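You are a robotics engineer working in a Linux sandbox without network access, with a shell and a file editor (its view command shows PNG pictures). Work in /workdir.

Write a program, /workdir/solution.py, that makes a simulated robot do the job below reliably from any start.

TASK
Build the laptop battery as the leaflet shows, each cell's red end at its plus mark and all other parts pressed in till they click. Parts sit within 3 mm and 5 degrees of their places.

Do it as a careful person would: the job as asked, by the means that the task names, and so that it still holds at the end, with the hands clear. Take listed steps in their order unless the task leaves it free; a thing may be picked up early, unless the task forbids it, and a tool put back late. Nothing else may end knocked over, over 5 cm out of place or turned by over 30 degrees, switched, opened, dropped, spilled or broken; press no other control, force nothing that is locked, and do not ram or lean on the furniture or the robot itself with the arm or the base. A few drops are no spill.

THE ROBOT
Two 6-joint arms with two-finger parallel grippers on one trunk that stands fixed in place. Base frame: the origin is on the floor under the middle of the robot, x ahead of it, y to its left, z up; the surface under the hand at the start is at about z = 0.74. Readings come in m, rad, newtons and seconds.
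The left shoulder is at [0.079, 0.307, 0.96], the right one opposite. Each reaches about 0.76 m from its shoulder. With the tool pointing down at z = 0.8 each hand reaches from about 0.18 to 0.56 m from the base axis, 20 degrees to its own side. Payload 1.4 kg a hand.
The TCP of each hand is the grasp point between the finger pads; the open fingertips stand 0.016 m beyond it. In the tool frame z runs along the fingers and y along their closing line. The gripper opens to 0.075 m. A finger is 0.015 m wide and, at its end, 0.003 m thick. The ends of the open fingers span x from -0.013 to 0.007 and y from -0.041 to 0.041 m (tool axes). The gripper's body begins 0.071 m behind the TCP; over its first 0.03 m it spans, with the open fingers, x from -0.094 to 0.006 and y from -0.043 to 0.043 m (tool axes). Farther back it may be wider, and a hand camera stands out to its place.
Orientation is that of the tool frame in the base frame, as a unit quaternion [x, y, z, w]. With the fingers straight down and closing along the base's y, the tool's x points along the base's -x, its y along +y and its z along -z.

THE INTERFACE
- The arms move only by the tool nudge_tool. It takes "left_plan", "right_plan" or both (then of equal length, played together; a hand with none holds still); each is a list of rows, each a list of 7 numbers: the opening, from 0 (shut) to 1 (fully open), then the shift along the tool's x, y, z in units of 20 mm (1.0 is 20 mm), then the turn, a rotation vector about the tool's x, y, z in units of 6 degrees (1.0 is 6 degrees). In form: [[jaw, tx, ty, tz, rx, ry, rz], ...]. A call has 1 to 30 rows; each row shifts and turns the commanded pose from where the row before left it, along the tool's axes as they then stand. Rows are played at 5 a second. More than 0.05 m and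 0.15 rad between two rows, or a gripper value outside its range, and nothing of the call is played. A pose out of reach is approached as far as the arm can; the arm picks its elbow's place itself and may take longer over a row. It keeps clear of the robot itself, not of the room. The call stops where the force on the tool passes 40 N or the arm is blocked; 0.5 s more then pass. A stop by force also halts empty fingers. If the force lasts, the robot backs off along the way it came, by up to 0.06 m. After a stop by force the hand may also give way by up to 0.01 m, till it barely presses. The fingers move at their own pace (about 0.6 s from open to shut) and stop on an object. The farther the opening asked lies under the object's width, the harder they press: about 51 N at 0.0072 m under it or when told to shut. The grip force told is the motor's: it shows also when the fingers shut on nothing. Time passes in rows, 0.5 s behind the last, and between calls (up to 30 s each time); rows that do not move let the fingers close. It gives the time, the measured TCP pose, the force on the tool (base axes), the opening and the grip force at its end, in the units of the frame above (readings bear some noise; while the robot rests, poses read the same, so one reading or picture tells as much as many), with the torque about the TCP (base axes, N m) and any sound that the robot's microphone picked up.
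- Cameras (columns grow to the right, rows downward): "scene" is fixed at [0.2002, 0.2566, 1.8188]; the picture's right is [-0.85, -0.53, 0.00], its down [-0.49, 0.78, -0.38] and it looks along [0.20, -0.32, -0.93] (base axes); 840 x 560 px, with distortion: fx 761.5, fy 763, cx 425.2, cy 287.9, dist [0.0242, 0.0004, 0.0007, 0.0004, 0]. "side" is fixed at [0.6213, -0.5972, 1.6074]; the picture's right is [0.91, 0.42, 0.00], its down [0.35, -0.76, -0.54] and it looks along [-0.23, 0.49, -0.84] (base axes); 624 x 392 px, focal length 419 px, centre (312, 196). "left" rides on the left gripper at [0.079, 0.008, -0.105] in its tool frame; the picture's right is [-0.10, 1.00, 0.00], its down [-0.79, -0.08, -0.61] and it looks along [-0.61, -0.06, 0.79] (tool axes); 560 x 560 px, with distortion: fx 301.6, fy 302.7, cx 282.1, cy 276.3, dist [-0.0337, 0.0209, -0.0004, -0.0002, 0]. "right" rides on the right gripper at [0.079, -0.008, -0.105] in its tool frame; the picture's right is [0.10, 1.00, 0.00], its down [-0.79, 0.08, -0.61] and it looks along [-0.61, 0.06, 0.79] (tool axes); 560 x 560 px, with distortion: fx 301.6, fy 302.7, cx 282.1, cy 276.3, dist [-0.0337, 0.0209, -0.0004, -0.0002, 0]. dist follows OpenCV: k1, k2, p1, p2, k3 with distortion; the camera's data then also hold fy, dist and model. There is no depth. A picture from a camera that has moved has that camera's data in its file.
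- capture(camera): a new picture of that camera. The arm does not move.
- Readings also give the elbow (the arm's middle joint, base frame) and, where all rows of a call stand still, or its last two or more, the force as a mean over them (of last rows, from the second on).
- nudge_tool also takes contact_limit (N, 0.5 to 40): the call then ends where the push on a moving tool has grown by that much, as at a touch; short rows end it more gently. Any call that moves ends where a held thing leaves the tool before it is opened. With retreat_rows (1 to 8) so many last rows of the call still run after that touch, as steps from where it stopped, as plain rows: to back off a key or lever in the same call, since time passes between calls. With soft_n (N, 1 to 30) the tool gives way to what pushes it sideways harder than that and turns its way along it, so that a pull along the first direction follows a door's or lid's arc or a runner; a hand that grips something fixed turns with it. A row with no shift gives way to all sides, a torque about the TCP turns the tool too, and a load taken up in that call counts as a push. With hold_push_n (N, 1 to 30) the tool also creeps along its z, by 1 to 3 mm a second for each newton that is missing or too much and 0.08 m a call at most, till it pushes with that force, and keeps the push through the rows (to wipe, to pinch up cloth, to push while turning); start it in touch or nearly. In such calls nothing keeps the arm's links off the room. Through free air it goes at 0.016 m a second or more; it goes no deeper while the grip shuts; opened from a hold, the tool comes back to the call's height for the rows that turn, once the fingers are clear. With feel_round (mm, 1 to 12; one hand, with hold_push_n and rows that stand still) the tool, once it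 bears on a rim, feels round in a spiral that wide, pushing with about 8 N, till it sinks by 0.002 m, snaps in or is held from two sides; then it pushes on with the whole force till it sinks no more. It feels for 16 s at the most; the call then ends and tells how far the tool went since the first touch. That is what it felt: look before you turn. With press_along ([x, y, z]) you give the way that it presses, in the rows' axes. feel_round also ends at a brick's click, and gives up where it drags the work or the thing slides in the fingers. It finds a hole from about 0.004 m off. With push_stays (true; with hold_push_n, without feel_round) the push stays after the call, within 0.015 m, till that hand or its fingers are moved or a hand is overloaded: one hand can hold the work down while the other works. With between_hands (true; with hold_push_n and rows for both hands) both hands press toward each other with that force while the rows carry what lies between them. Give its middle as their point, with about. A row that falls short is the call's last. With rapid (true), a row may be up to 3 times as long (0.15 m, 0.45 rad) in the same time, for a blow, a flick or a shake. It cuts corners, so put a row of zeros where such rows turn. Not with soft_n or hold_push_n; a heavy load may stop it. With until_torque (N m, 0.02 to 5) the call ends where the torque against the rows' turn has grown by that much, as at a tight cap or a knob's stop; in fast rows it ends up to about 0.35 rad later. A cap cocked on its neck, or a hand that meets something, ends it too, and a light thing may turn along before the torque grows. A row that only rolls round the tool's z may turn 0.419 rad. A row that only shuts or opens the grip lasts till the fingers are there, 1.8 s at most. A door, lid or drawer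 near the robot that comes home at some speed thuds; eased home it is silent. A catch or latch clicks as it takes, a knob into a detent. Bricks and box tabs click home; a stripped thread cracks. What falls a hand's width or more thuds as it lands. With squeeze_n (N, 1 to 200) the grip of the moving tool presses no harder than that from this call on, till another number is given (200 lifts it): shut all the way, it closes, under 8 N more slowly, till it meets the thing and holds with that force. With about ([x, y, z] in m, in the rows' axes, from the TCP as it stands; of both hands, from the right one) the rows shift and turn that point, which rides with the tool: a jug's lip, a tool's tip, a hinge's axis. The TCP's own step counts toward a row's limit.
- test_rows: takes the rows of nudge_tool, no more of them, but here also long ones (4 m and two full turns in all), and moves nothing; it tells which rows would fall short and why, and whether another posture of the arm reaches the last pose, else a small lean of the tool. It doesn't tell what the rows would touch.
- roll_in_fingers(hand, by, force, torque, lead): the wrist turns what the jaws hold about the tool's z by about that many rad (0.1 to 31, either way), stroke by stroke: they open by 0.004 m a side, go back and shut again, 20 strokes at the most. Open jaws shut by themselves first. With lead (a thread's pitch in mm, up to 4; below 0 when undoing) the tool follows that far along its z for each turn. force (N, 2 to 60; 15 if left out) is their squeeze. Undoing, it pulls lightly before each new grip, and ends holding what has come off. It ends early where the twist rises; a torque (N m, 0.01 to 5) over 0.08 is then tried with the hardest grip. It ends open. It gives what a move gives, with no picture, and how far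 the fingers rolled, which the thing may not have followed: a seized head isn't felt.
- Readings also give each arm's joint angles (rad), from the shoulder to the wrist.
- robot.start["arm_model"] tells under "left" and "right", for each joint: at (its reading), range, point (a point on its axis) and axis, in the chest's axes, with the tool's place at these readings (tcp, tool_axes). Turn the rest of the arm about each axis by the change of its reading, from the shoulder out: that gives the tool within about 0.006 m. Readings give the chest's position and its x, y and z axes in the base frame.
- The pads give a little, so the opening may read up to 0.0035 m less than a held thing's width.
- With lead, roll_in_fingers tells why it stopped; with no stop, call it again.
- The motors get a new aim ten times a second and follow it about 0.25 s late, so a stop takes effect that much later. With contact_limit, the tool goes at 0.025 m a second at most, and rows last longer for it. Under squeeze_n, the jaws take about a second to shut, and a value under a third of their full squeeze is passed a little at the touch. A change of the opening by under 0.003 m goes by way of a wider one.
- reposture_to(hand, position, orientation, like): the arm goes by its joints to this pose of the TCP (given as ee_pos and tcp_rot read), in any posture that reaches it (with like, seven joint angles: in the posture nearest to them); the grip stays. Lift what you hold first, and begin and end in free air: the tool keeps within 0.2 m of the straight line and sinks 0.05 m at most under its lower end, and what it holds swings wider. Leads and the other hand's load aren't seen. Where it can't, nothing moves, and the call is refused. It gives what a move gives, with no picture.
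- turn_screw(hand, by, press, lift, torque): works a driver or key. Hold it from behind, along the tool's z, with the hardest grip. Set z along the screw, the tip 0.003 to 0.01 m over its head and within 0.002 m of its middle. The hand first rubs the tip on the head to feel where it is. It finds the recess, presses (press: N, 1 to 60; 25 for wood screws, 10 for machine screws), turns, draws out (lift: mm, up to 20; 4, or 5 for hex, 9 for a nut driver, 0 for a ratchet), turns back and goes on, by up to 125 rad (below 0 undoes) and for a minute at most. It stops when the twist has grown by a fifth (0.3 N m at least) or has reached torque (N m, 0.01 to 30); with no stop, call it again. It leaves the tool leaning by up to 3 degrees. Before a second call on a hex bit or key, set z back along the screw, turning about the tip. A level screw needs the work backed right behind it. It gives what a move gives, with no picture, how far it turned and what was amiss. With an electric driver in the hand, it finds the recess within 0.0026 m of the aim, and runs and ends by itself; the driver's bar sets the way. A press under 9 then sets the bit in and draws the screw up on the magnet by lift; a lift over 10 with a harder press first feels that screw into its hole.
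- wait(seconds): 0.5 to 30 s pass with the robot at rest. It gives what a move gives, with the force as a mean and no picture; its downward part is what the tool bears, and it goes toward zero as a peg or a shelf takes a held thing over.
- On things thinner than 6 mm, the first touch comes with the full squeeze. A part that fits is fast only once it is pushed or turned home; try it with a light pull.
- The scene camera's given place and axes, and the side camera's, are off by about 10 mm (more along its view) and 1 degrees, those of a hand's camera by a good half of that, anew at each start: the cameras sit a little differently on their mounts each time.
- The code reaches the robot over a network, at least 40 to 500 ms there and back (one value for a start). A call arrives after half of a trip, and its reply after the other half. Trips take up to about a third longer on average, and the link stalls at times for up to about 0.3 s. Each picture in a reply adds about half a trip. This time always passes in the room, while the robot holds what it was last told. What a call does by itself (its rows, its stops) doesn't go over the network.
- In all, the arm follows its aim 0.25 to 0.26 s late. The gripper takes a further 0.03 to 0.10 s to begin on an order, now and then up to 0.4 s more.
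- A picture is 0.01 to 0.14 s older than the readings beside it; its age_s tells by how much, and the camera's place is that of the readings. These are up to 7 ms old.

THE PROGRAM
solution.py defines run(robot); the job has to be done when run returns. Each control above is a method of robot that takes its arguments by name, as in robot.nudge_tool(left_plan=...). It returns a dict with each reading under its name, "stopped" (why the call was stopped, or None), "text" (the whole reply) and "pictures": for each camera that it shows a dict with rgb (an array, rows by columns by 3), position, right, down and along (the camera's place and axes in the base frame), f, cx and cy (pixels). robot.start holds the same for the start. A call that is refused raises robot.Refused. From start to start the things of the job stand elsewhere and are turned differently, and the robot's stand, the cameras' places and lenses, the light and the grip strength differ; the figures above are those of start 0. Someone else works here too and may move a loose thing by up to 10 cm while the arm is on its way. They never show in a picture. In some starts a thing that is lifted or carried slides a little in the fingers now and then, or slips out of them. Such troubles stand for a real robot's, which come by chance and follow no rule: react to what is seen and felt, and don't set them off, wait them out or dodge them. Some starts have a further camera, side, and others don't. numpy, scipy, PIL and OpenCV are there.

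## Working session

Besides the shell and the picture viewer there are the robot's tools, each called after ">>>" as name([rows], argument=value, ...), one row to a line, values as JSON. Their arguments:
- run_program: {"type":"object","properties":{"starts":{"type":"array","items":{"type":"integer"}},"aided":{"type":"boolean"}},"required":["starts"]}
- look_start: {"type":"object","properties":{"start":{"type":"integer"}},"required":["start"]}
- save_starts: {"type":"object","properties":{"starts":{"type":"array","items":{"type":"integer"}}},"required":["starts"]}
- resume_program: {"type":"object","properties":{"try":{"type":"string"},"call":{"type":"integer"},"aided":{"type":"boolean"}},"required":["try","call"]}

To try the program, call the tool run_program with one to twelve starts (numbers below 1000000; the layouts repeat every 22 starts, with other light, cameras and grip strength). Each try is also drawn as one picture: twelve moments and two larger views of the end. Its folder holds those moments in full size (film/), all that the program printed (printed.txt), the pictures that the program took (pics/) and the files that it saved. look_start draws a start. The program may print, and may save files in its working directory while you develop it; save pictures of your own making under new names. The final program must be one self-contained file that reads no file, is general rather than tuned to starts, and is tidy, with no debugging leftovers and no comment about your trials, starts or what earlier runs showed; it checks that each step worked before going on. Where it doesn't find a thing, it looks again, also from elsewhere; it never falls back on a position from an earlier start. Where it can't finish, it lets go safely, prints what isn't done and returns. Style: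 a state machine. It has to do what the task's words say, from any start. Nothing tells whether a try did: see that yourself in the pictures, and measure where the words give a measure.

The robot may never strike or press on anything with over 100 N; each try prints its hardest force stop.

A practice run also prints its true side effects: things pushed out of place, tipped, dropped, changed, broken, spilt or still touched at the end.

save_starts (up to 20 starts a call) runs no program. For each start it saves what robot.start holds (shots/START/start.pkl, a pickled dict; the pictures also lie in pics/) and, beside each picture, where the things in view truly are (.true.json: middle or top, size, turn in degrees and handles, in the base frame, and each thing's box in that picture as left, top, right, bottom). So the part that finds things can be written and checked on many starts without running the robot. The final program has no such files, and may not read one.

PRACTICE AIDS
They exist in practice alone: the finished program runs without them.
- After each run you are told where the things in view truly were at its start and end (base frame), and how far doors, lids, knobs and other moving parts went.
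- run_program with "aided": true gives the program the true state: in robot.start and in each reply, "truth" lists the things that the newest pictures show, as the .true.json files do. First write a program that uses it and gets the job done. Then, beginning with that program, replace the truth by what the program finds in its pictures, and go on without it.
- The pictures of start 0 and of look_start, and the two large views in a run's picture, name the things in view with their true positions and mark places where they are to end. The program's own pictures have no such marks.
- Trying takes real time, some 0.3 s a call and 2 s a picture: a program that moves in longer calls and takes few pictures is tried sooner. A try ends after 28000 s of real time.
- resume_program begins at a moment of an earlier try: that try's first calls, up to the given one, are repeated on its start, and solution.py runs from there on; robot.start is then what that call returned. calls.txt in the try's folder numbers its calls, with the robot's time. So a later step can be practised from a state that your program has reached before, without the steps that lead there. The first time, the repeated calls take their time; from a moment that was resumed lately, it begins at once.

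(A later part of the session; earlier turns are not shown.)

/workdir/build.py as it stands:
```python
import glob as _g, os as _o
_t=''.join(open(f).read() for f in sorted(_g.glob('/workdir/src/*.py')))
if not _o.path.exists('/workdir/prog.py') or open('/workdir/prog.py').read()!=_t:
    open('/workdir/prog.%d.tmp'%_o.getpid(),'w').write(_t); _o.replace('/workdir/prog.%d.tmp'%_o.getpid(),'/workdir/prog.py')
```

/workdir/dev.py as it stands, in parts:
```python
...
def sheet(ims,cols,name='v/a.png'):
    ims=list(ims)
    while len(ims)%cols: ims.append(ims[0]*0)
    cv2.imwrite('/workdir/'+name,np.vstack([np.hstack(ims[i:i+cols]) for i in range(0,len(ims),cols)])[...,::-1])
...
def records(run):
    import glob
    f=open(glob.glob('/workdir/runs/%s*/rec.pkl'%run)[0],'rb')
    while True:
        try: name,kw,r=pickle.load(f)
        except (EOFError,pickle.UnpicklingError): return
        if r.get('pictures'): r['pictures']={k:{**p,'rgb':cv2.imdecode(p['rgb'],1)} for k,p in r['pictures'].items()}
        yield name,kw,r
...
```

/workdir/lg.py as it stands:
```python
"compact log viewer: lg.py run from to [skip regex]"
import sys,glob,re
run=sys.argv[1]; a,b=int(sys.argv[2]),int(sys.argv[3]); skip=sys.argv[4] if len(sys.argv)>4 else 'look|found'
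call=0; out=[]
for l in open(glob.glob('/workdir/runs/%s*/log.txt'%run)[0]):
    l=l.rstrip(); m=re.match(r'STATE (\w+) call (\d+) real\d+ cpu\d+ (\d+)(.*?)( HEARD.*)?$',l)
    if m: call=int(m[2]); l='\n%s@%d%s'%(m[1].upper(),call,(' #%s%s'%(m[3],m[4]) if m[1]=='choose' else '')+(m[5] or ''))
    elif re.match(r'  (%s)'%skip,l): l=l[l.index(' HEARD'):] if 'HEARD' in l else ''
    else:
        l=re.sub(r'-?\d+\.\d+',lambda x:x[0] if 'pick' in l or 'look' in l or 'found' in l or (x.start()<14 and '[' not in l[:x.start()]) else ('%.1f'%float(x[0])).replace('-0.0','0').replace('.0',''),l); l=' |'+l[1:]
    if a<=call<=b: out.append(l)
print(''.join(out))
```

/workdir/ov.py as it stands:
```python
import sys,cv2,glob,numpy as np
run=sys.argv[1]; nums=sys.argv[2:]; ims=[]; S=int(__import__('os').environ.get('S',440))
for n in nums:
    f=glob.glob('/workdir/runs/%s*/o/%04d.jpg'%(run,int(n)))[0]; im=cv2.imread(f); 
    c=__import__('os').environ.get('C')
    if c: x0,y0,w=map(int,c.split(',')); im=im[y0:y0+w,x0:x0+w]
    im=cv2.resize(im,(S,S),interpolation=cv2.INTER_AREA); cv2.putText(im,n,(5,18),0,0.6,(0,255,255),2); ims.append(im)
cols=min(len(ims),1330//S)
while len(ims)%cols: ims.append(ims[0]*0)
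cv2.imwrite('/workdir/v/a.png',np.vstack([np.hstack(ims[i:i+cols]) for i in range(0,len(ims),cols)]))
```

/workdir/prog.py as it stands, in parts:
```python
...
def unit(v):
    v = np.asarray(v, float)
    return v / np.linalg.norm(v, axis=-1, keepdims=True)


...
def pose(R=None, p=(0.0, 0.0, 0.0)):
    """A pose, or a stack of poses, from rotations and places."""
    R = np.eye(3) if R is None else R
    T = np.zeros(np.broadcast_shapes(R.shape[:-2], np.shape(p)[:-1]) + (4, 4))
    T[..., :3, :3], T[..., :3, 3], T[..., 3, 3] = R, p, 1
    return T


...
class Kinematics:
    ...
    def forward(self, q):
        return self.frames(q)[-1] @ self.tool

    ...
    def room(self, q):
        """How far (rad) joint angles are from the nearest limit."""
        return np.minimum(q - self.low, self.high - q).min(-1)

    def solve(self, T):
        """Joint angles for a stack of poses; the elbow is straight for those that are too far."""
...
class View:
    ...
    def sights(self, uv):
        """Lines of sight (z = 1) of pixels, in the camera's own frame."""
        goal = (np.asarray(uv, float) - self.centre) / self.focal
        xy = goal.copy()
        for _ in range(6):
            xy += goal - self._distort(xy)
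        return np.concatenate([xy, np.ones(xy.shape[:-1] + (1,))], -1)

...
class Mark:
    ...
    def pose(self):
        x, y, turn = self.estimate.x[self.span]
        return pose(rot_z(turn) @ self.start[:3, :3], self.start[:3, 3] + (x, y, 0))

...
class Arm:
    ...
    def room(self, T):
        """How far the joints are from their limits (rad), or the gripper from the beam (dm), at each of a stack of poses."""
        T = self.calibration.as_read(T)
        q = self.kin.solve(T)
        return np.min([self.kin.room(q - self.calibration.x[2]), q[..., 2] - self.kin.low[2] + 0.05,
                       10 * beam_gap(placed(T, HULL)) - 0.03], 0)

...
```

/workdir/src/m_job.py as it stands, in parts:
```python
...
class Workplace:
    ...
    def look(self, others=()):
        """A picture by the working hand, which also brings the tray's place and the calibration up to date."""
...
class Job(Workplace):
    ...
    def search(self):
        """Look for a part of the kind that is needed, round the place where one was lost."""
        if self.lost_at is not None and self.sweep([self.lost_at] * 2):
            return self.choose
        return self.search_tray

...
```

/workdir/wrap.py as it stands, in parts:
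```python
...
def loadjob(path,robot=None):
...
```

View /workdir/v/a.png

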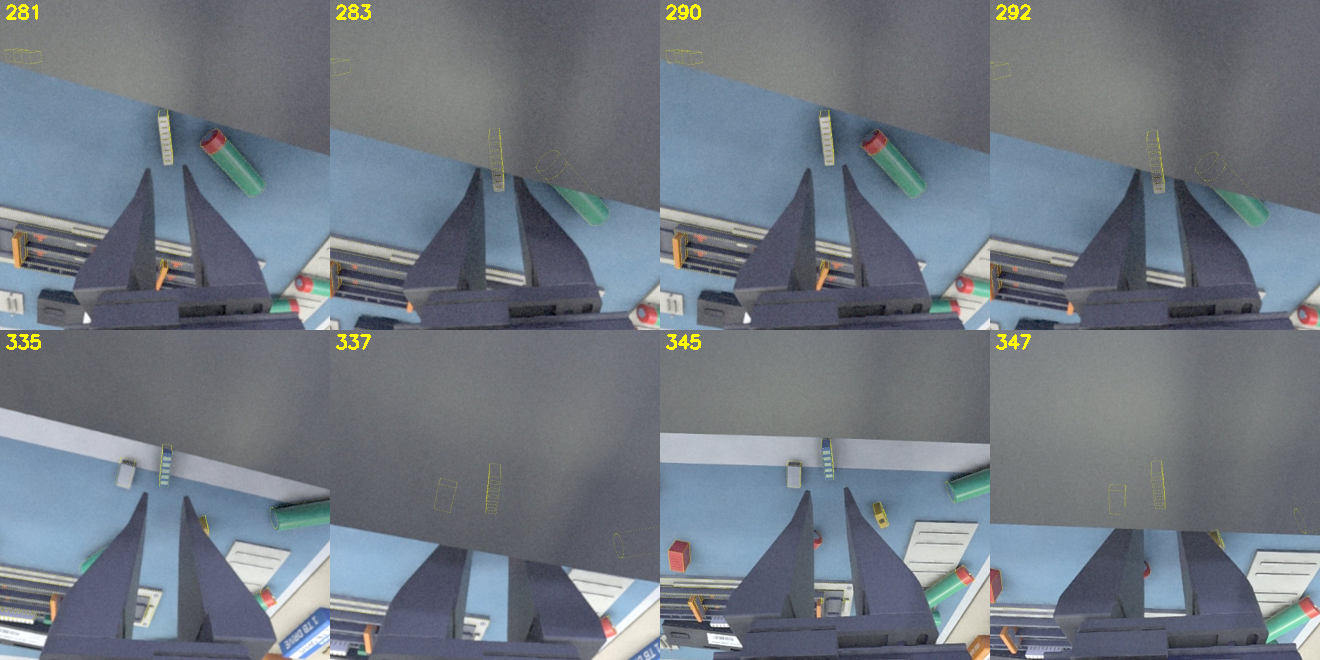

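```bash
cd /workdir; cat src/h_arm.py; grep -n "beam" src/*.py
```

```text
class Friction:
    """How far the joints rest from their aims: a Kalman filter.

    For each joint an offset and a friction, both with a part that goes with the load; and a shift of the
    whole aim that wanders with the way commanded."""

    GUESS = np.array([[0, -1, -1.5, -0.5, 0, 0], [0, -0.1, 0, 0, 0, 0], [3.8, 6, 5.8, 6.3, 4.8, 5], [0, 1.05, 0.5, 0, 0, 0]]) * 1e-3
    PRIOR = np.array([[1, 2, 2, 1.5, 1, 1], [0, 0.3, 0.3, 1, 1, 0], [1, 2, 2, 1.5, 1, 1], [0, 0.3, 0.3, 1, 1, 0]]) * 1e-3
    SCATTER = np.array([1.0, 2.8, 2.0, 1.4, 2.0, 2.2]) * 1e-3
    WANDER, RANGE = 1.3 * MM, 25 * MM

    def __init__(self, calibration):
        self.kin, self.load = calibration.kin, calibration.load
        self.x = np.r_[self.GUESS.ravel(), np.zeros(3)]
        self.P = np.diag(np.r_[self.PRIOR.ravel(), [self.WANDER] * 3] ** 2)

    def slope(self, q, way):
        load = self.load(q)
        return np.hstack([np.diag(f) for f in (np.ones(6), load, way, way * abs(load))]
                         + [-np.linalg.inv(self.kin.jacobian(q))[:, :3]])

    def lead(self, q, way):
        return self.slope(q, way) @ self.x

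    def travel(self, distance):
        keep = np.r_[np.ones(24), [math.exp(-distance / self.RANGE)] * 3]
        self.x *= keep
        self.P = self.P * np.outer(keep, keep) + np.diag(1 - keep ** 2) * self.WANDER ** 2

    def learn(self, q, aim, way):
        """Take in where the joints came to rest; way is 0 for those that were not drawn along."""
        k = way != 0
        H = self.slope(q, way)[k]
        S = H @ self.P @ H.T + np.diag(self.SCATTER[k] ** 2)
        miss = (aim - q)[k] - H @ self.x
        if k.any() and miss @ np.linalg.solve(S, miss) < 30:
            gain = self.P @ H.T @ np.linalg.inv(S)
            self.x += gain @ miss
            self.P -= gain @ S @ gain.T


# ---------------------------------------------------------------- the arms

BEAM_FRONT, BEAM_TOP, BEAM_MARGIN = 0.147, 0.854, 0.019
HULL = MM * np.array([(x, side * y, z) for side in (-1, 1)
                      for x, y, z in ((-91, 59, -66), (3, 50, -66), (-90, 64, -94), (4, 80, -104), (89, 18, -129))])


def beam_gap(P):
    """How much nearer sets of points (the last axis but one) may come to the beam that carries the arms."""
    return np.hypot(np.maximum(P[..., 0] - BEAM_FRONT, 0), np.maximum(P[..., 2] - BEAM_TOP, 0)).min(-1) - BEAM_MARGIN


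class Jolt(Exception):
    """A move was stopped by the robot, or could not be made."""


class Ear:
    """Counts the parts that were heard to snap in and to pop loose."""

    def __init__(self):
        self.snaps = self.pops = 0

    def hear(self, reply):
        heard = reply.get("heard") or ""
        self.snaps, self.pops = self.snaps + heard.count("snap"), self.pops + heard.count("pop")

    @property
    def fast(self):
        return self.snaps - self.pops


class Arm:
    """One arm. Its poses are true poses of the tool; calibration and friction turn them into rows."""

    STIFFNESS = np.array([80.0, 80.0, 80.0, 12.0, 12.0, 12.0])

    def __init__(self, robot, hand, estimate, ear):
        start = robot.start
        self.robot, self.hand, self.ear = robot, hand, ear
        self.kin = Kinematics(start["arm_model"][hand], pose(np.array(start["chest axes"]).T, start["chest position"]))
        self.calibration = Calibration(self.kin, estimate)
        self.friction = Friction(self.calibration)
        self.told_mount = inv(self.kin.tool) @ View(start["pictures"][hand]).told
        self.mount, self.balance = self.told_mount, np.ones(3)
        self.q, self.side, self.way = self.kin.at.copy(), np.zeros(6), np.zeros(6)
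        self.command = self.kin.tool.copy()
        self.jaw, self.opening = 1.0, start[hand + "_opening"]
        self.force = np.zeros(3)

    @property
    def pose(self):
        return self.calibration.true_pose(self.q, self.side)

    def room(self, T):
        """How far the joints are from their limits (rad), or the gripper from the beam (dm), at each of a stack of poses."""
        T = self.calibration.as_read(T)
        q = self.kin.solve(T)
        return np.min([self.kin.room(q - self.calibration.x[2]), q[..., 2] - self.kin.low[2] + 0.05,
                       10 * beam_gap(placed(T, HULL)) - 0.03], 0)

    def bend(self, T):
        """How far the elbow is from straight at each of a stack of poses."""
        return self.kin.solve(self.calibration.as_read(T))[..., 2] - self.kin.straight

    def within_reach(self, T):
        """T, drawn toward the arm's base as far as it must be."""
        inward = unit((self.kin.base - T[:3, 3]) * [1, 1, 0])
        poses = shifted(T, np.arange(0, 0.12, 0.005)[:, None] * inward)
        return poses[np.minimum(self.room(poses), 0.05).argmax()]

    def _take(self, q):
        self.side = np.clip(self.side + (q - self.q) / 0.003, -1, 1)
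        self.q = q

    def _read(self, reply):
        """Take in a reply; place, orientation and joint angles together give finer angles than each alone."""
        q = np.array(reply[self.hand + "_joint angles"])[Kinematics.JOINTS]
        T = self.kin.forward(q)
        turn = Rotation.from_quat(reply[self.hand + "_tcp_rot"]).as_matrix() @ T[:3, :3].T
        weights = 1 / np.array([0.04 * MM] * 3 + [0.0007] * 3)
        J = self.kin.jacobian(q) * weights[:, None]
        miss = np.r_[reply[self.hand + "_ee_pos"] - T[:3, 3], rotvec(turn)] * weights
        self._take(q + np.linalg.solve(J.T @ J + np.eye(6) / 0.0004 ** 2, J.T @ miss))
        self.opening, self.force = reply[self.hand + "_opening"], np.array(reply[self.hand + "_force"])
        self.ear.hear(reply)

    def look(self):
        reply = self.robot.capture(camera=self.hand)
        self.ear.hear(reply)
        view = View(reply["pictures"][self.hand], self.balance)
        self._take(self.kin.inverse(view.told @ inv(self.told_mount)))
        view.T, view.hidden = self.pose @ self.mount, gripper_mask(view, self.mount, self.opening)
        return view

    def _rows_to(self, aim):
        """Rows from the present command to these joint angles; the straighter the elbow, the shorter they are."""
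        start, goal, rows = self.command, self.kin.forward(aim), []
        distance, angle = gap(start, goal)
        elbows = self.kin.solve(start)[2], aim[2]
        bend = max(min(elbows) - self.kin.straight, 0.15)
        count = math.ceil(max(distance / min(0.045, 0.06 * bend), angle / 0.14, abs(elbows[1] - elbows[0]) / (0.16 * bend), 0.5))
        for k in range(count):
            T = blend(start, goal, (k + 1) / count)
            T[:3, 3] = np.round(T[:3, 3], 4)
            step = untwist(inv(self.command) @ T)
            rows.append([self.jaw] + (step[:3] / 0.02).tolist() + (step[3:] / (6 * DEGREE)).tolist())
            self.command = T
        self.friction.travel(distance)
        return rows

    def _send(self, rows, **options):
        """Play rows; false if they were cut short by the arm's reach, or because a thing that was let go stayed behind."""
        for first in range(0, len(rows), 30):
            reply = self.robot.nudge_tool(**{self.hand + "_plan": rows[first:first + 30]}, **options)
            self._read(reply)
            if reply["stopped"] or "out of reach" in reply["text"]:
                self.let_be()
                if not reply["stopped"] or self.jaw > 0 and "left the tool" in reply["stopped"]:
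                    return False
                raise Jolt(reply["stopped"])
        return True

    def let_be(self):
        """Set the command to where the tool is."""
        T = self.kin.forward(self.q)
        T[:3, 3] = np.round(T[:3, 3], 4)
        self._read(self.robot.reposture_to(hand=self.hand, position=T[:3, 3].tolist(),
                                           orientation=Rotation.from_matrix(T[:3, :3]).as_quat().tolist()))
        self.command, self.way = T, np.zeros(6)

    def play(self, goals, pushes=None):
        """Pass through these joint readings, leading each joint by its friction; pushes are forces to exert there.

        False if the arm ends far from the last of them."""
        start, at, rows = self.q, self.q, []
        drawn, turned = np.zeros(6), self.q
        for k, q in enumerate(goals):
            moves = abs(q - at) > 0.0007
            turned = np.where(moves & (np.sign(q - at) != drawn), at, turned)
            drawn, at = np.where(moves, np.sign(q - at), drawn), np.where(moves, q, at)
            self.way = np.where(drawn != 0, drawn, 0.6 * self.way)
            aim = q + self.friction.lead(q, self.way)
            if pushes is not None:
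                aim += self.kin.jacobian(q)[:3].T @ pushes[k] / self.STIFFNESS
            rows += self._rows_to(np.clip(aim, self.kin.low + 0.01, self.kin.high - 0.01))
        if not self._send(rows + [[self.jaw] + [0.0] * 6] * (1 + (abs(goals[-1] - start).max() > 0.15))):
            return False
        distance, angle = gap(self.kin.forward(self.q), self.kin.forward(goals[-1]))
        if distance > 0.02 or angle > 0.08:
            say("  astray", distance * 1e3, angle * 57.3, self.q[2])
            self.let_be()
            return False
        if pushes is None:
            self.friction.learn(self.q, self.kin.inverse(self.command), drawn * ((self.q - turned) * drawn > 0.002))
        return True

    def joints(self, poses):
        """The joint readings along a way of true poses."""
        if self.room(np.array(poses)).min() < -0.04:
            raise Jolt("out of reach")
        q, side, out = self.q, self.side, []
        for T in poses:
            side = np.clip(side + (self.calibration.readings(T, side) - q) / 0.003, -1, 1)
            q = self.calibration.readings(T, side)
            out.append(q)
        return out

    def line(self, T, step=0.008, push=None):
        """A straight move that eases out; with push, it ends exerting that force and may meet things."""
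        for _ in range(2):
            start = self.pose
            distance, angle = gap(start, T)
            count = math.ceil(max(distance / step, angle / 0.08)) + 1
            shares = [min(1.0, (k + 1) / max(count - 0.6, 1)) for k in range(count)]
            pushes = None if push is None else [np.zeros(3)] * (count - 1) + [np.asarray(push, float)]
            if self.play(self.joints([blend(start, T, s) for s in shares]), pushes) or push is not None:
                return
        raise Jolt("the arm does not get to its goal")

    def swing(self, T, step=0.035):
        """A move by the joints that eases in and out."""
        goal = self.joints([T])[0]
        distance, angle = gap(self.pose, T)
        count = math.ceil(max(distance / step, angle / 0.12, abs(goal - self.q).max() / 0.12)) + 2
        speeds = np.minimum(np.minimum(np.arange(1, count + 1) / 2, np.arange(count, 0, -1) ** 2 / 6), 1)
        if not self.play([self.q + s * (goal - self.q) for s in np.cumsum(speeds) / speeds.sum()]):
            self.line(T, 0.015)

    def settle(self, T, allowed, point=(0.0, 0.0, TIP), tries=4):
        """Bring a point of the tool to its place at T, within the allowed shifts and turns (base axes).

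        The wrist alone is finer than the whole arm, so it is used where it will do."""
        for attempt in range(tries + 1):
            now = self.pose
            miss = np.r_[apply(T, point) - apply(now, point), rotvec(T[:3, :3] @ now[:3, :3].T)] / allowed
            if abs(miss).max() < 1 or attempt == tries:
                return abs(miss).max() < 1
            J = carry(pose(None, now[:3, 3] - apply(now, point))) @ self.kin.jacobian(self.q) / allowed[:, None]
            step = np.r_[np.zeros(3), np.linalg.lstsq(J[:, 3:], miss, rcond=None)[0]]
            if abs(miss - J @ step).max() > 0.9:
                step = np.linalg.solve(J, miss)
            self.play([self.q + step])

    def relax(self):
        """Take the strain off the joints, so that the tool stays put when it is freed."""
        self.way = np.zeros(6)
        self.play([self.q], [np.zeros(3)])

    def set_opening(self, opening, squeeze=200):
        self.jaw = float(np.clip(opening / FULL_OPENING, 0, 1))
        for _ in range(2):
            if self._send([[self.jaw] + [0.0] * 6] * 2, squeeze_n=squeeze):
                return
src/h_arm.py:51:def beam_gap(P):
src/h_arm.py:52:    """How much nearer sets of points (the last axis but one) may come to the beam that carries the arms."""
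src/h_arm.py:98:        """How far the joints are from their limits (rad), or the gripper from the beam (dm), at each of a stack of poses."""
src/h_arm.py:102:                       10 * beam_gap(placed(T, HULL)) - 0.03], 0)
src/k_plan.py:72:        near_beam = np.maximum(0.02 - beam_gap(fingers), 0)
src/k_plan.py:73:        height, cost = P[..., 2] - TABLE_Z, 400 * near_beam + 20000 * np.maximum(near_beam - 0.014, 0)
```

```bash
cd /workdir; export OMP_NUM_THREADS=1; cat > t45.py <<'E'
exec(open('wrap.py').read())
for run,n0,pics in (('044_start54',281,{281:[(0,62),(330,155)],283:[(0,122),(330,215)]}),('044_start58',345,{345:[(0,103),(330,112)],347:[(0,194),(330,200)]})):
    J=loadjob(sorted(glob.glob('runs/%s/j/%04d*'%(run,n0)))[0]); R={n:r for n,r in enumerate(records(run)) if n in pics}
    class Rb:
        def capture(s,camera): return R[s.n][2]
    rb=Rb(); L=[]
    for n,px in pics.items():
        rb.n=n; A=J.arm; A.robot=rb; v=A.look(); uv=(np.array(px)*800/330+[160,100])/2
        rays=v.sights(uv)@v.T[:3,:3].T; nrm=unit(np.cross(*rays)); L.append((nrm,nrm@v.T[:3,3]))
        print(n,'cam',v.T[:3,3],'told',v.told[:3,3],'tool',A.pose[:3,3],'read',A.kin.forward(A.q)[:3,3],'normal',nrm, 'room',A.room(A.pose))
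    y=A.pose[1,3]; print('edge x,z',np.linalg.solve([l[0][[0,2]] for l in L],[l[1]-l[0][1]*y for l in L]))
E
python t45.py
```

```text
281 cam [0.1441 0.0264 0.9321] told [0.1498 0.0339 0.9339] tool [0.2174 0.0461 0.8148] read [0.2122 0.0488 0.8187] normal [ 0.9713 -0.003   0.2379] room 0.38259555663712586
283 cam [0.1409 0.0241 0.8991] told [0.1462 0.0316 0.9005] tool [0.2141 0.0444 0.7818] read [0.2084 0.047  0.7853] normal [ 0.8941 -0.0279  0.447 ] room 0.2671475490149813
edge x,z [0.1625 0.8571]
345 cam [0.1551 0.15   0.9235] told [0.1402 0.1614 0.9254] tool [0.2355 0.1556 0.8169] read [0.2166 0.1586 0.8181] normal [0.9403 0.0458 0.3373] room 0.4504346776203475
347 cam [0.1548 0.1495 0.8858] told [0.1394 0.1608 0.8872] tool [0.2355 0.1557 0.7793] read [0.216  0.1588 0.78  ] normal [0.7641 0.049  0.6433] room 0.33463074928260517
edge x,z [0.1787 0.857 ]
```

```bash
cd /workdir; python lg.py 044_start57 212 372 "share|found|opened|lifted|tapped" | sed -E 's/\| look \[[^]]*\] pic[0-9]+( \(\[[^)]*\))*//g' | cut -c1-520; grep "look" runs/044_start57/log.txt | awk '{n=$0; sub(/.*pic/,"",n); n+=0; if(n>180&&n<362) print}' | cut -c8-150 | awk 'NR%3==0'
```

```text
TICK_OFF@212
CHOOSE@212 #3 contact plate | pick right 92.8 STAGED [0.758 -0.195 0.749] yaw 112 tilt 41 toolyaw -248 open 19.0 w 5.0 along 0
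APPROACH@212  | locate 0.528 [2.4 -2.6 -2 -0.2 0 -0.4]
GRIP@217  | locate 0.616 [1.2 -1.3 -2 0.1 -0.1 -0.3] | gripped 0.0034 [0.5 -1.1 -1 0.1 0.3 -0.1]
LIFT@225  | hold 0.772 [-2.6 -1.5 0 0 0 0.1] [2, 41]
SET_DOWN@228  | hold 0.374 [0.1 0.3 0 0 0 -0.1] [46, 44] | lowered [1.2 -0.4 4.7 -0.1 0 0.1] F [-1 0.1 6.1] | lowered [1.2 -0.5 4.9 -0.1 0.1 0.1] F [0.9 2 5.8]
CHOOSE@238 #3 contact plate | pick left 4.46 direct [0.400 0.084 0.749] yaw 153 tilt 6 toolyaw -27 open 17.0 w 5.0 along 0
APPROACH@238  | locate 0.778 [3.3 4 -5.9 88.8 -0.7 -0.3]
CHOOSE@242 #3 contact plate | pick left 95 STAGED [0.396 0.082 0.742] yaw 153 tilt 0 toolyaw -27 open 30.0 w 18.0 along -0
APPROACH@242  | locate 0.555 [0.1 0.4 0 -1.4 0 0.2]
GRIP@244  | locate 0.474 [0.1 0.2 0 -0.1 0.3 0.3] | gripped 0.0167 [1.5 0.3 0.9 0 0.3 0.1]
LIFT@252  | hold 0.535 [0.3 -0.1 0 0 0 -0.3] [198, 198]
SET_DOWN@255  | hold 0.503 [0 0 0 0 0 0.1] [187, 187] | lowered [0.4 -0.2 1.2 -0.2 0 0.1] F [-0.6 1.8 3.2]
CHOOSE@264 #3 contact plate | pick left 61.1 STAGED [0.420 0.085 0.742] yaw -114 tilt 48 toolyaw -24 open 52.0 w 40.0 along 0
APPROACH@264  | locate 0.617 [-0.5 -0.8 -1 1.4 0.1 0]
GRIP@268  | locate 0.485 [0.1 -0.5 -2.1 1.4 0.3 0.1] | gripped 0.0388 [-2.9 -0.3 1.6 -0.1 -0.4 0]
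LIFT@277  | hold 0.734 [-0.5 0.1 0 0 0 0] [38, 38]
SET_DOWN@280  | hold 0.887 [-0.1 0 0 0 0 0] [1099, 1099] | lowered [-0.9 0.5 3.6 0.2 0.1 -0.1] F [-2.7 2.6 7.2] | lowered [-0.8 0.2 3.8 0.1 0.2 0] F [-1.8 3.5 5.9]
CHOOSE@290 #3 contact plate | pick left 4.34 direct [0.384 0.042 0.749] yaw 123 tilt 6 toolyaw -57 open 17.0 w 5.0 along 0
APPROACH@290  | locate 0.915 [0.3 0 -0.1 0.2 0.2 -1.2]
GRIP@294  | locate 0.79 [-0.2 0.1 -0.6 -0.1 0.3 0.2] | gripped 0.0034 [-0.1 -0.1 -0.4 0.1 0 0.1]
LIFT@301  | hold 1 [0.6 -0.1 0 0 0 -0.3] [42, 41]
CARRY@304  | hold 0.953 [0 0.1 0 0 0 0] [26, 26]
INSERT@308  | hold 0.93 [-0.1 0 0 0 0 0] [31, 31] | settled [0 -0.1 10 0.1 -0.1 0] F [1.5 -0.1 1.1] | lowered [-1.8 0.4 7.7 0.1 0.4 0] F [0 0 4] | rub [-0.7 0 0] [-1.1 0.4 7.4 0.1 0 -0.1] F [-1 -0.2 2.6] | rub [-1.1 -0.1 0] [-1 0.5 7.9 0.1 0.1 0] F [1.6 0.2 2.3] | rub [-1.5 -0.1 0] [-0.1 0.3 7.6 0.2 0.2 -0.1] F [1.3 0.2 2.2] | rub [-1.9 -0.1 0] [3.1 -0.6 5.3 0 -0.5 0] F [0.7 0.3 1.3] | lowered [-0.7 0.2 1.9 0.2 0.1 0.1] F [0.9 -0.3 0] | lowered [0.5 -0.4 1.4 0.1 0.1 -0.1] F [-4.8 1.3 0.4]
RELEASE@319
CHECK@322  | inspect 0.608 [-1.8 0.1 1.2 0.3 0 -0.2]
PRESS@323 | tap 6 [-1.5 0.8 -1.3] | tap 11 [-1.8 1.1 -2.1] | tap 16 [-2 1.1 -3.2]  | inspect 0.479 [-1.8 -0.4 1.1 -0.3 0.1 -0.3] | tap 8 [-0.2 0.5 -1.4] | tap 16 [-1.2 0.5 -3.1]  | inspect 0.466 [-1.8 -0.3 0.6 0.3 0.1 0.1] | tap 8 [-0.1 1.7 -1.4] | tap 16 [-0.6 1.5 -2.4]  | inspect 0.48 [-1.5 -0.5 1.5 -0.4 0.4 -0.3] | tap 12 [1.5 0.3 -2.5] | tap 24 [0.9 0.2 -4.1]  | inspect 0.487 [-1.7 -0.5 1.1 -0.3 0.1 0]
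TAKE_BACK@358
CHOOSE@358 #3 contact plate | pick left 4.34 direct [0.497 0.155 0.761] yaw -176 tilt 6 toolyaw 4 open 17.0 w 5.0 along 0
APPROACH@358  | locate 0.601 [2.9 0.4 -0.1 0.5 -0.5 0]
GRIP@361  | locate 0.424 [1.1 -0.3 0.8 0.6 -0.9 -0.1] | gripped 0.0034 [0.4 0.1 -0.3 0 0.1 -0.1]
LIFT@367  | hold 0.852 [0.4 0.2 0 -0.1 0 -0.1] [10, 14]
SET_DOWN@370  | hold 0.975 [1 -0.1 0 -0.1 0 -0.2] [39, 37] | lowered [0.5 1 2.3 0.2 -0.1 0.2] F [-0.7 0.2 4.2]
[-0.446 0.098 -0.153] pic194 ([0.504, 0.086, 0.787], -90.0, 0)
[-0.409 0.179 0.032] pic217 ([0.747, -0.208, 0.749], 18.0, 0)
[-1.4 0.3 -0.6] pic232 ([0.4, 0.093, 0.773], 60.0, 6)
[-0.681 0.484 -0.380] pic246 ([0.398, 0.089, 0.742], 60.0, 90)
[-0.516 0.392 -0.268] pic268
[-0.438 0.327 -0.196] pic284 ([0.382, 0.053, 0.778], -150.0, 179)
[-0.492 0.306 -0.173] pic304 ([0.381, 0.051, 0.779], -152.0, 179)
[0.393 0.255 0.230] pic323 ([0.504, 0.157, 0.758], -90.0, 180)
[0.446 0.297 0.470] pic350 ([0.504, 0.157, 0.758], -90.0, 180)
```

```bash
cd /workdir; export OMP_NUM_THREADS=1; python lg.py 044_start59 197 340 "share|found|opened|lifted|tapped" | sed -E 's/\| look \[[^]]*\] pic[0-9]+( \(\[[^)]*\))*//g' | cut -c1-300; cat > crop.py <<'E'
"crop.py run scale x0 y0 w h n..: raw pictures"
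exec(open('dev.py').read())
run=sys.argv[1]; sc=float(sys.argv[2]); x0,y0,w,h=map(int,sys.argv[3:7]); ns=list(map(int,sys.argv[7:])); ims=[]
for i,(n,kw,r) in enumerate(records(run)):
    if i>max(ns): break
    if n=='capture' and (i in ns or len(ns)==2 and ns[0]<i<ns[1]):
        im=cv2.resize(r['pictures'][kw['camera']]['rgb'][y0:y0+h,x0:x0+w],None,fx=sc,fy=sc,interpolation=cv2.INTER_CUBIC); cv2.putText(im,'%d'%i,(5,15),0,0.5,(255,255,0),2); ims.append(im)
print(len(ims)); sheet(ims[:12],1330//ims[0].shape[1])
E
python crop.py 044_start57 2.2 180 140 200 180 217 219 228 232 242 246 255 268 270
```

```text
TICK_OFF@197
CHOOSE@197 #3 contact plate | pick left 16.2 direct [0.242 -0.194 0.749] yaw 168 tilt 8 toolyaw -7 open 19.2 w 5.0 along -0
APPROACH@197  | locate 0.848 [-2 1.2 -0.6 1.9 -0.1 -0.5]
GRIP@202  | locate 0.156 [-0.1 0.1 -0.4 1.3 -0.5 -0.4] | gripped 0 [-1.9 -3.3 -6.1 0.8 -0.5 -0.3]
LET_LIE@215
SEARCH@217  
CHOOSE@224 #3 contact plate | pick right 41.6 STAGED [0.239 -0.208 0.749] yaw -12 tilt 0 toolyaw -17 open 19.2 w 5.0 along 0
APPROACH@224  | locate 0.5 [-3.1 1.1 -1 -0.1 -0.2 0.3]
GRIP@226  | locate 0.14 [1.8 0.2 -2 0.3 0.1 -0.6] | gripped 0 [0.5 -0.2 -0.4 0 0 0.1]
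LET_LIE@232
SEARCH@234  
CHOOSE@239 #3 contact plate | pick right 42.8 direct [0.239 -0.208 0.749] yaw 169 tilt 13 toolyaw -1 open 21.5 w 5.0 along 0
APPROACH@239  | locate 0.451 [-0.3 -0.4 -1.3 0.3 0 -0.4]
GRIP@242  | locate 0.213 [-2.7 -0.1 -1 -0.7 0.3 0.4] | gripped 0 [-0.8 0.3 -0.1 0 -0.2 0]
LET_LIE@249
SEARCH@251  
CHOOSE@256 #3 contact plate | pick right 47.5 STAGED [0.241 -0.208 0.749] yaw 169 tilt 5 toolyaw 79 open 52.0 w 40.0 along -0
APPROACH@256  | locate 0.864 [0.8 -5.7 -5.4 90.3 -0.3 0.8]
CHOOSE@258 #3 contact plate | pick right 77 STAGED [0.241 -0.201 0.742] yaw 169 tilt 42 toolyaw 74 open 54.3 w 40.0 along 0
APPROACH@258  | locate 0.429 [0.5 0.8 -0.1 -1 0.5 -0.1]
GRIP@261  | locate 0.368 [-0.2 0.5 -0.2 -0.5 -0.2 -0.5] | JOLT Jolt('the fingers do not get round the part')
RECOVER@267
CHOOSE@268 #3 contact plate | pick left 86.5 STAGED [0.240 -0.202 0.742] yaw 169 tilt 48 toolyaw -96 open 54.3 w 40.0 along -0
APPROACH@268  | locate 0.568 [-0.5 -1.5 -0.1 0.2 0 0.2]
GRIP@273  | locate 0.565 [0 -1.2 -4 0.2 0.1 0.2] | gripped 0 [-2.5 0.9 -0.7 -0.1 -0.5 0.3]
LET_LIE@282
SEARCH@284  
CHOOSE@290 #3 contact plate | pick right 116 STAGED [0.240 -0.201 0.742] yaw 168 tilt 5 toolyaw 78 open 52.0 w 40.0 along 0
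APPROACH@290  | locate 0.873 [0.4 -0.9 0.1 0.4 -0.6 -0.8]
GRIP@293  | locate 0.841 [-0.1 -0.1 0.1 -0.5 -0.4 -1.2] | gripped 0.0387 [1 -0.5 -0.7 0 0.2 -0.2]
LIFT@299  | hold 0.701 [-0.9 0.1 0 0.1 0 -0.9] [597, 599]
SET_DOWN@302  | hold 0.785 [0.1 -0.1 0 0 0 -0.3] [596, 596] | lowered [-0.6 1.1 0.7 0 0 0] F [-0.6 -0.2 1.8]
CHOOSE@311 #3 contact plate | pick right 61.1 STAGED [0.428 0.025 0.742] yaw 79 tilt 48 toolyaw -11 open 52.0 w 40.0 along -0
APPROACH@311  | locate 0.308 [0.5 0 2.8 -3.9 3.2 0.2]
GRIP@315  | locate 0 [0 0 0 0 0 0]
SEARCH@318  
CHOOSE@323 #3 contact plate | pick left 1.1e-06 direct [0.419 0.022 0.749] yaw 77 tilt 0 toolyaw -103 open 17.0 w 5.0 along -0
APPROACH@323  | locate 0.592 [5.7 -7.2 -5.9 89.9 0 0.1]
CHOOSE@326 #3 contact plate | pick left 95 STAGED [0.427 0.026 0.742] yaw 77 tilt 0 toolyaw -103 open 30.0 w 18.0 along -0
APPROACH@326  | locate 0.696 [1 1.7 0.3 -1.1 0 0.5]
GRIP@328  | locate 0.5 [0.9 1.4 0.3 -0.5 0 0.9] | gripped 0.0167 [0.3 0.8 -1.1 0 -0.1 -0.1]
LIFT@335  | hold 0.491 [0.8 0.2 0 0 0 -0.1] [171, 172]
SET_DOWN@338  | hold 0.623 [0 0 0 0 0 -0.1] [238, 237] | lowered [-0.5 -0.8 1.1 -0.2 0.1 -0.1] F [-1.7 0.1 2.7]
9
```

View /workdir/v/a.png

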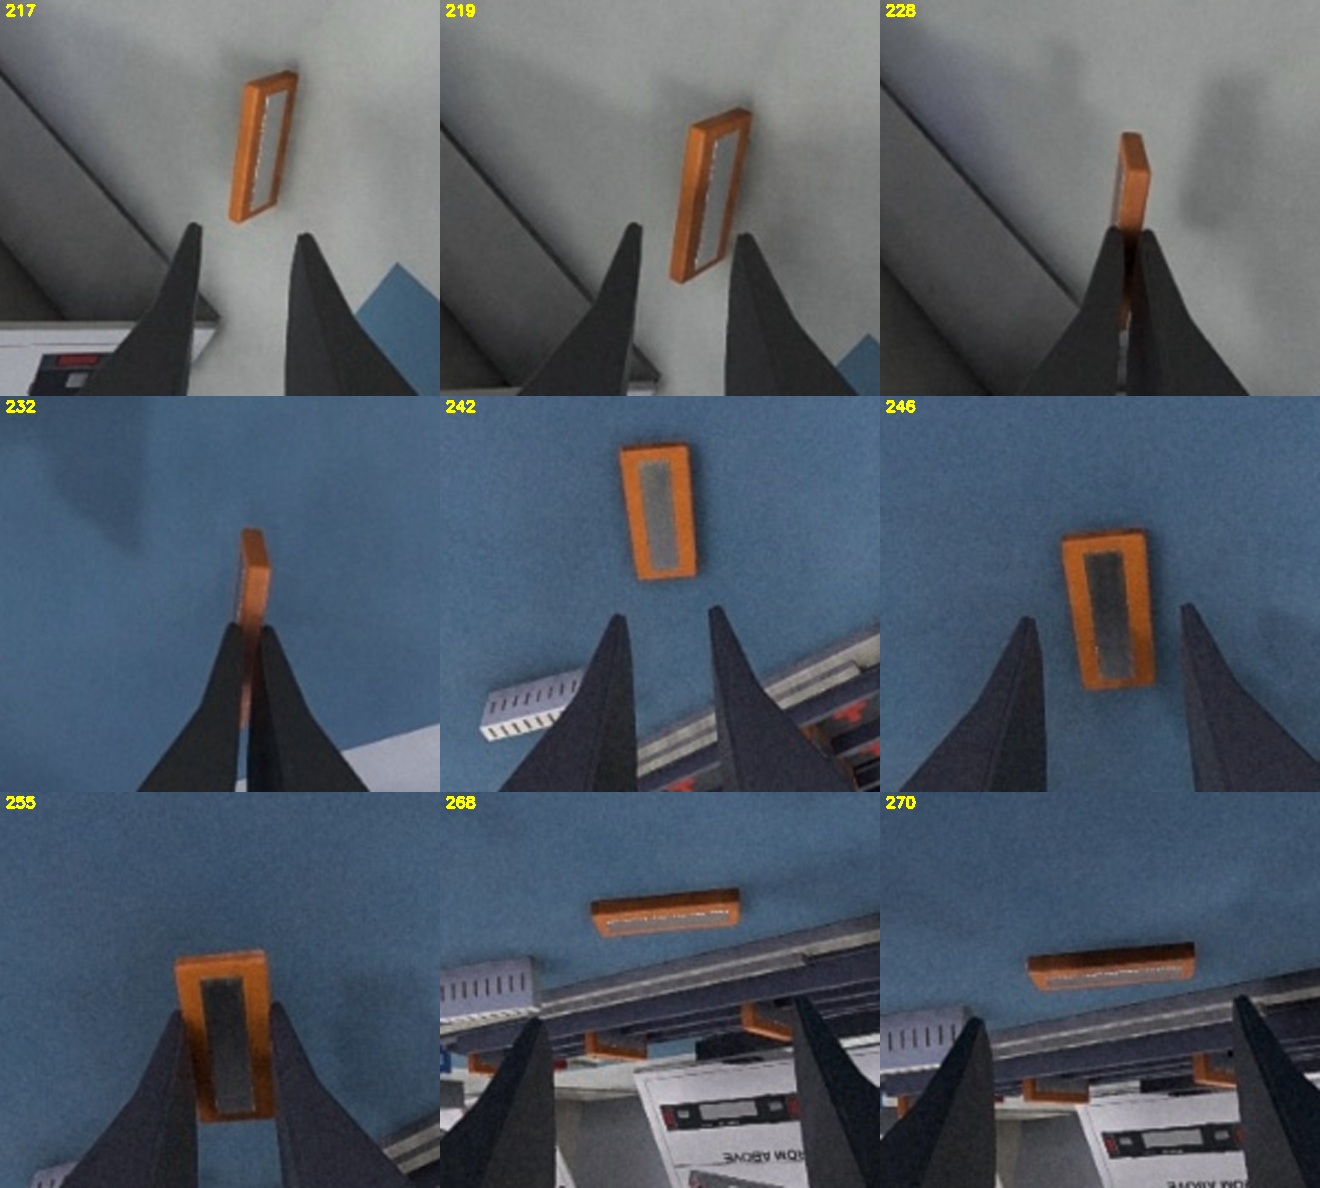

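```bash
cd /workdir; ls runs/044_start59/o | awk -F. '$1>196&&$1<330' | tr '\n' ' '; grep -n "found\|astray\|STATE \(grip\|search\)" runs/044_start59/log.txt | sed -n 13,40p | cut -c1-150; C=200,100,440 S=330 python ov.py 044_start59 202 204 226 228 242 244 315 317
```

```text
0202.jpg 0204.jpg 0226.jpg 0228.jpg 0242.jpg 0244.jpg 0258.jpg 0261.jpg 0263.jpg 0273.jpg 0275.jpg 0293.jpg 0295.jpg 0302.jpg 0306.jpg 0315.jpg 0317.jpg 0326.jpg 0328.jpg 132:STATE grip call 202 real635 cpu72 3 contact plate
138:STATE search call 217 real654 cpu72 3 contact plate
141:  found contact plate [0.565 0.239 -0.208 1.000] [0.308 0.242 -0.201 0.000] [0.308 0.242 -0.201 0.000]
148:STATE grip call 226 real683 cpu77 3 contact plate
154:STATE search call 234 real694 cpu77 3 contact plate
157:  found contact plate [0.692 0.239 -0.208 1.000] [0.539 0.241 -0.202 0.000] [0.539 0.241 -0.202 0.000]
164:STATE grip call 242 real716 cpu82 3 contact plate
170:STATE search call 251 real729 cpu82 3 contact plate
173:  found contact plate [0.537 0.241 -0.208 1.000] [0.458 0.241 -0.201 0.000] [0.458 0.241 -0.201 0.000]
186:STATE grip call 261 real758 cpu88 3 contact plate
198:STATE grip call 273 real781 cpu90 3 contact plate
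204:STATE search call 284 real798 cpu90 3 contact plate
207:  found contact plate [0.498 0.240 -0.201 0.000] [0.498 0.240 -0.201 0.000] [0.312 0.240 -0.207 1.000]
214:STATE grip call 293 real828 cpu96 3 contact plate
234:STATE grip call 315 real873 cpu98 3 contact plate
238:STATE search call 318 real880 cpu98 3 contact plate
241:  found contact plate [0.600 0.419 0.022 1.000] [0.573 0.427 0.025 0.000] [0.573 0.427 0.025 0.000]
254:STATE grip call 328 real911 cpu104 3 contact plate
303:STATE search call 372 real987 cpu112 3 contact plate
306:  found contact plate [0.650 0.421 0.032 1.000] [0.630 0.427 0.026 0.000] [0.630 0.427 0.026 0.000]
319:STATE grip call 381 real1010 cpu117 3 contact plate
339:STATE grip call 404 real1057 cpu120 3 contact plate
343:STATE search call 407 real1062 cpu120 3 contact plate
346:  found contact plate [0.617 0.433 0.025 1.000] [0.268 0.426 0.025 0.000] [0.268 0.426 0.025 0.000]
```

View /workdir/v/a.png

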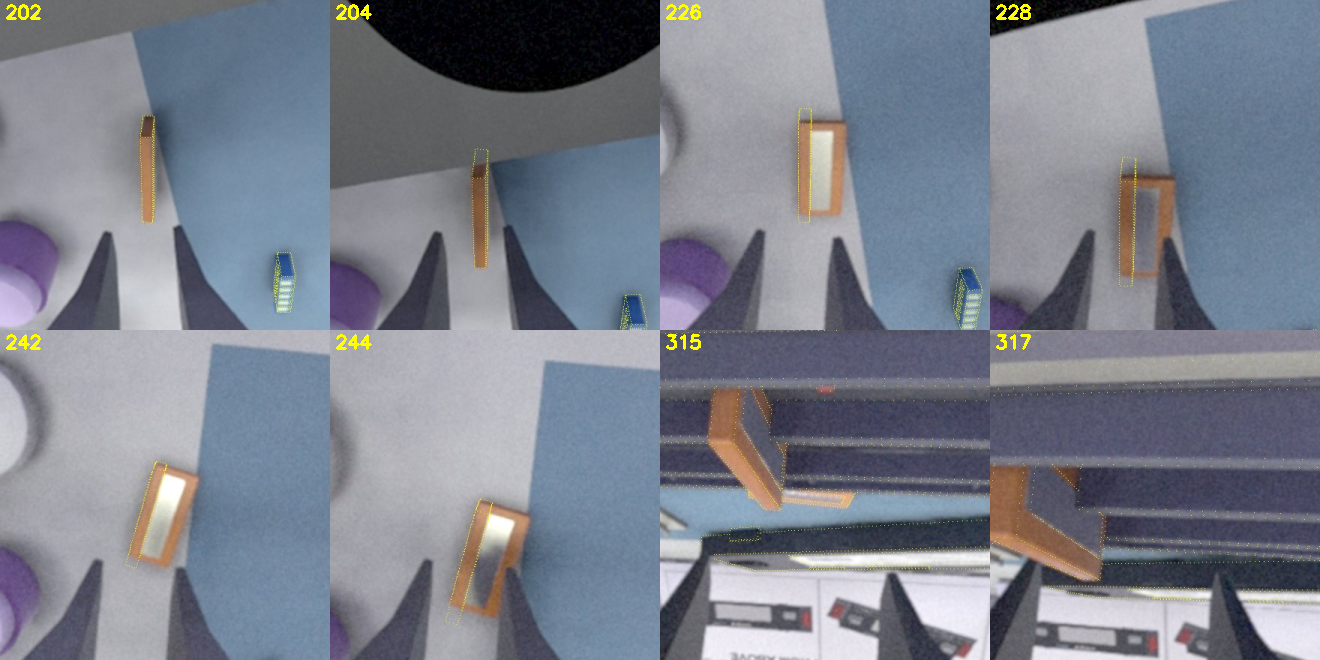

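```bash
cd /workdir; cat > t46.py <<'E'
import glob,re,sys,numpy as np
for pre in sys.argv[1:]:
    rows=[]
    for f in sorted(glob.glob('runs/%s*/log.txt'%pre)):
        txt=open(f).read()
        for m in re.finditer(r'STATE insert call (\d+) \S+ \S+ (\d+) cell.*?\n(.*?)(STATE (?:tick_off|take_back|search_tray|set_down|search)[^\n]*\n[^\n]*)',txt,re.S):
            s=re.search(r'settled \[([^\]]*)\]',m[3]); i=re.search(r'inspect (\S+) \[([^\]]*)\]',m[3]); h=re.findall(r'hold \S+ \[(\S+)',txt[txt.rfind('STATE grip',0,m.start()):m.end()])
            if s and i: rows.append((f.split('/')[1][9:],m[1],int(m[2]),'pop' in m[0],np.array(s[1].split(),float),float(i[1]),np.array(i[2].split(),float),np.array(h,float)))
    print(pre,len(rows),'pops',sum(r[3] for r in rows),'by seat',[sum(r[3] for r in rows if r[2]==k) for k in range(8,14)],'insp x mean',np.mean([r[6][0] for r in rows if not r[3]]).round(2))
    for r in rows:
        if r[3] and pre==sys.argv[-1]: print('  ',*r[:3],r[4][:3].round(1),r[5],r[6][:3].round(1),r[7].round(1))
E
python t46.py 033 035 040 042 044; python lg.py 044_start55 915 1010 "share|opened|lifted|tapped" | sed -E 's/\| look \[[^]]*\] pic[0-9]+( \(\[[^)]*\))*//g' | cut -c1-260; grep -m1 "found grey" runs/044_start55/log.txt
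```

```text
033 30 pops 9 by seat [1, 2, 2, 2, 0, 2] insp x mean -0.56
035 24 pops 8 by seat [2, 1, 1, 2, 2, 0] insp x mean -0.29
040 41 pops 11 by seat [2, 4, 1, 1, 1, 2] insp x mean -1.07
042 40 pops 8 by seat [3, 2, 0, 1, 2, 0] insp x mean -0.98
044 36 pops 9 by seat [1, 5, 0, 1, 1, 1] insp x mean -0.96
   55 621 13 [-0.1 -0.1 21.7] 0.598 [ 0.1 -0.6  6.3] [ 1.1 -0.  -0. ]
   56 416 8 [ 0.  -0.2 21.9] 0.636 [ 0.6 -0.6 -2.5] [-1.8 -0.2 -0.1]
   56 457 9 [ 0.8  0.3 21.7] 0.615 [-0.3 -0.3 -1.8] [-1.3 -0.3 -0. ]
   60 456 9 [-0.3  0.3 21.2] 0.516 [-0.1  0.6  0.9] [ 0.5  0.3 -0.1]
   61 446 9 [-0.3 -0.2 21.7] 0.609 [-0.7  0.5 -0.2] [-2.  -0.2  0. ]
   61 563 12 [-0.4  0.3 21.3] 0.542 [-0.8 -0.6 -2. ] [ 0.1  0.  -0.3]
   62 467 9 [ 0.2  2.2 20.9] 0.606 [ 0.2 -0.2 -2.1] [ 0.2 -0.3  0.1]
   62 529 11 [-2.2 -3.8 18.4] 0.572 [-1.  -0.3 -1.8] [ 0.7 -0.2 -0. ]
   63 546 9 [ 0.  -0.4 22.4] 0.482 [-2.2  0.5 -0.8] [ 1.1 -0.2 -0. ]

TICK_OFF@915
CHOOSE@915 #18 grey pad | pick
SEARCH@915
SEARCH_TRAY@915     | stray 0.19 [29.1 5.7 15.1 -7 -2.3 89.4]
SEARCH_TABLE@928   | found grey pad [0.402 0.582 0.246 1.000] [0.139 0.392 0.240 1.000] [0.130 0.639 -0.157 0.000]
CHOOSE@932 #18 grey pad | pick left 11.8 direct [0.582 0.246 0.744] yaw -177 tilt 12 toolyaw 3 open 23.2 w 11.2 along 0
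APPROACH@932  | locate 0.0252 [-20.5 -7 0 0 0 -1.2]
SEARCH@936   | found grey pad [0.211 0.799 0.271 0.000] [0.211 0.799 0.271 0.000] [0.120 0.436 0.209 0.000]
SEARCH_TRAY@940     | stray 0.371 [-22.6 123.1 14.6 -6.7 -17.8 91.4]
CHOOSE@950 #18 grey pad | pick left 27 direct [0.479 0.082 0.764] yaw 95 tilt 8 toolyaw 83 open 27.8 w 11.2 along 1
APPROACH@950  | locate 0.494 [0.7 9.7 -14.2 90.9 4.2 7.1]
CHOOSE@954 #18 grey pad | pick left 161 STAGED [0.473 0.085 0.748] yaw 101 tilt 48 toolyaw -56 open 32.5 w 8.0 along 4
APPROACH@954  | locate 0.0604 [3.6 0.8 -3.7 0.7 2.1 0.7]
SEARCH@958   | found grey pad [0.093 0.381 0.157 1.000] [0.079 0.624 0.252 1.000] [0.073 0.381 0.196 1.000] | found grey pad [0.143 0.520 0.158 0.000] [0.140 0.520 0.158 0.000] [0.086 0.522 0.160 1.000]
SEARCH_TRAY@964     | stray 0.275 [-21.8 122.6 12.8 -13.3 -13.3 90.3]
CHOOSE@974 #18 grey pad | pick left 29.3 direct [0.480 0.082 0.762] yaw 93 tilt 0 toolyaw -267 open 17.2 w 11.2 along -0
APPROACH@974  | locate 0.305 [-4.9 5.4 0.4 -1 -0.1 0.3]
SEARCH@978   | found grey pad [0.139 0.639 0.252 1.000] [0.135 0.623 0.252 1.000] [0.075 0.436 0.155 0.000] | found grey pad [0.082 0.526 0.163 0.000] [0.081 0.526 0.163 0.000] [0.069 0.610 0.163 1.000]
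SEARCH_TRAY@984     | stray 0.257 [30.2 140.7 -3.3 5.5 -15.9 -2.4]
CHOOSE@994 #18 grey pad | pick left 64.3 STAGED [0.531 0.102 0.746] yaw -1 tilt 12 toolyaw 84 open 34.3 w 20.0 along 1
APPROACH@994  | locate 0.379 [4.4 -0.8 1.9 91.5 5.9 4.1]
CHOOSE@998 #18 grey pad | pick left 122 STAGED [0.535 0.100 0.748] yaw 0 tilt 0 toolyaw 85 open 34.3 w 20.0 along 0
APPROACH@998  | locate 0.442 [-10.1 0.6 -0.5 -92.3 -3.8 -3.1]
CHOOSE@1000 #18 grey pad | pick left 58.6 STAGED [0.525 0.100 0.747] yaw -6 tilt 0 toolyaw 79 open 34.3 w 20.0 along 0
APPROACH@1000  | locate 0.275 [-0.9 0.1 -0.5 -0.8 -0.2 0.9]
SEARCH@1002   | found grey pad [0.131 0.436 0.199 1.000] [0.101 0.437 0.159 0.000] [0.100 0.441 0.182 0.000] | found grey pad [0.084 0.514 0.163 1.000] [0.083 0.520 0.195 1.000] [0.077 0.607 0.161 0.000]
SEARCH_TRAY@1006     | stray 0.345 [31.4 141.3 -5.4 4.6 -11.2 -0.7]
  found grey pad [0.869 0.502 -0.227 1.000] [0.231 0.693 -0.264 1.000] [0.147 0.332 0.251 1.000] [0.113 0.419 0.206 1.000]
```

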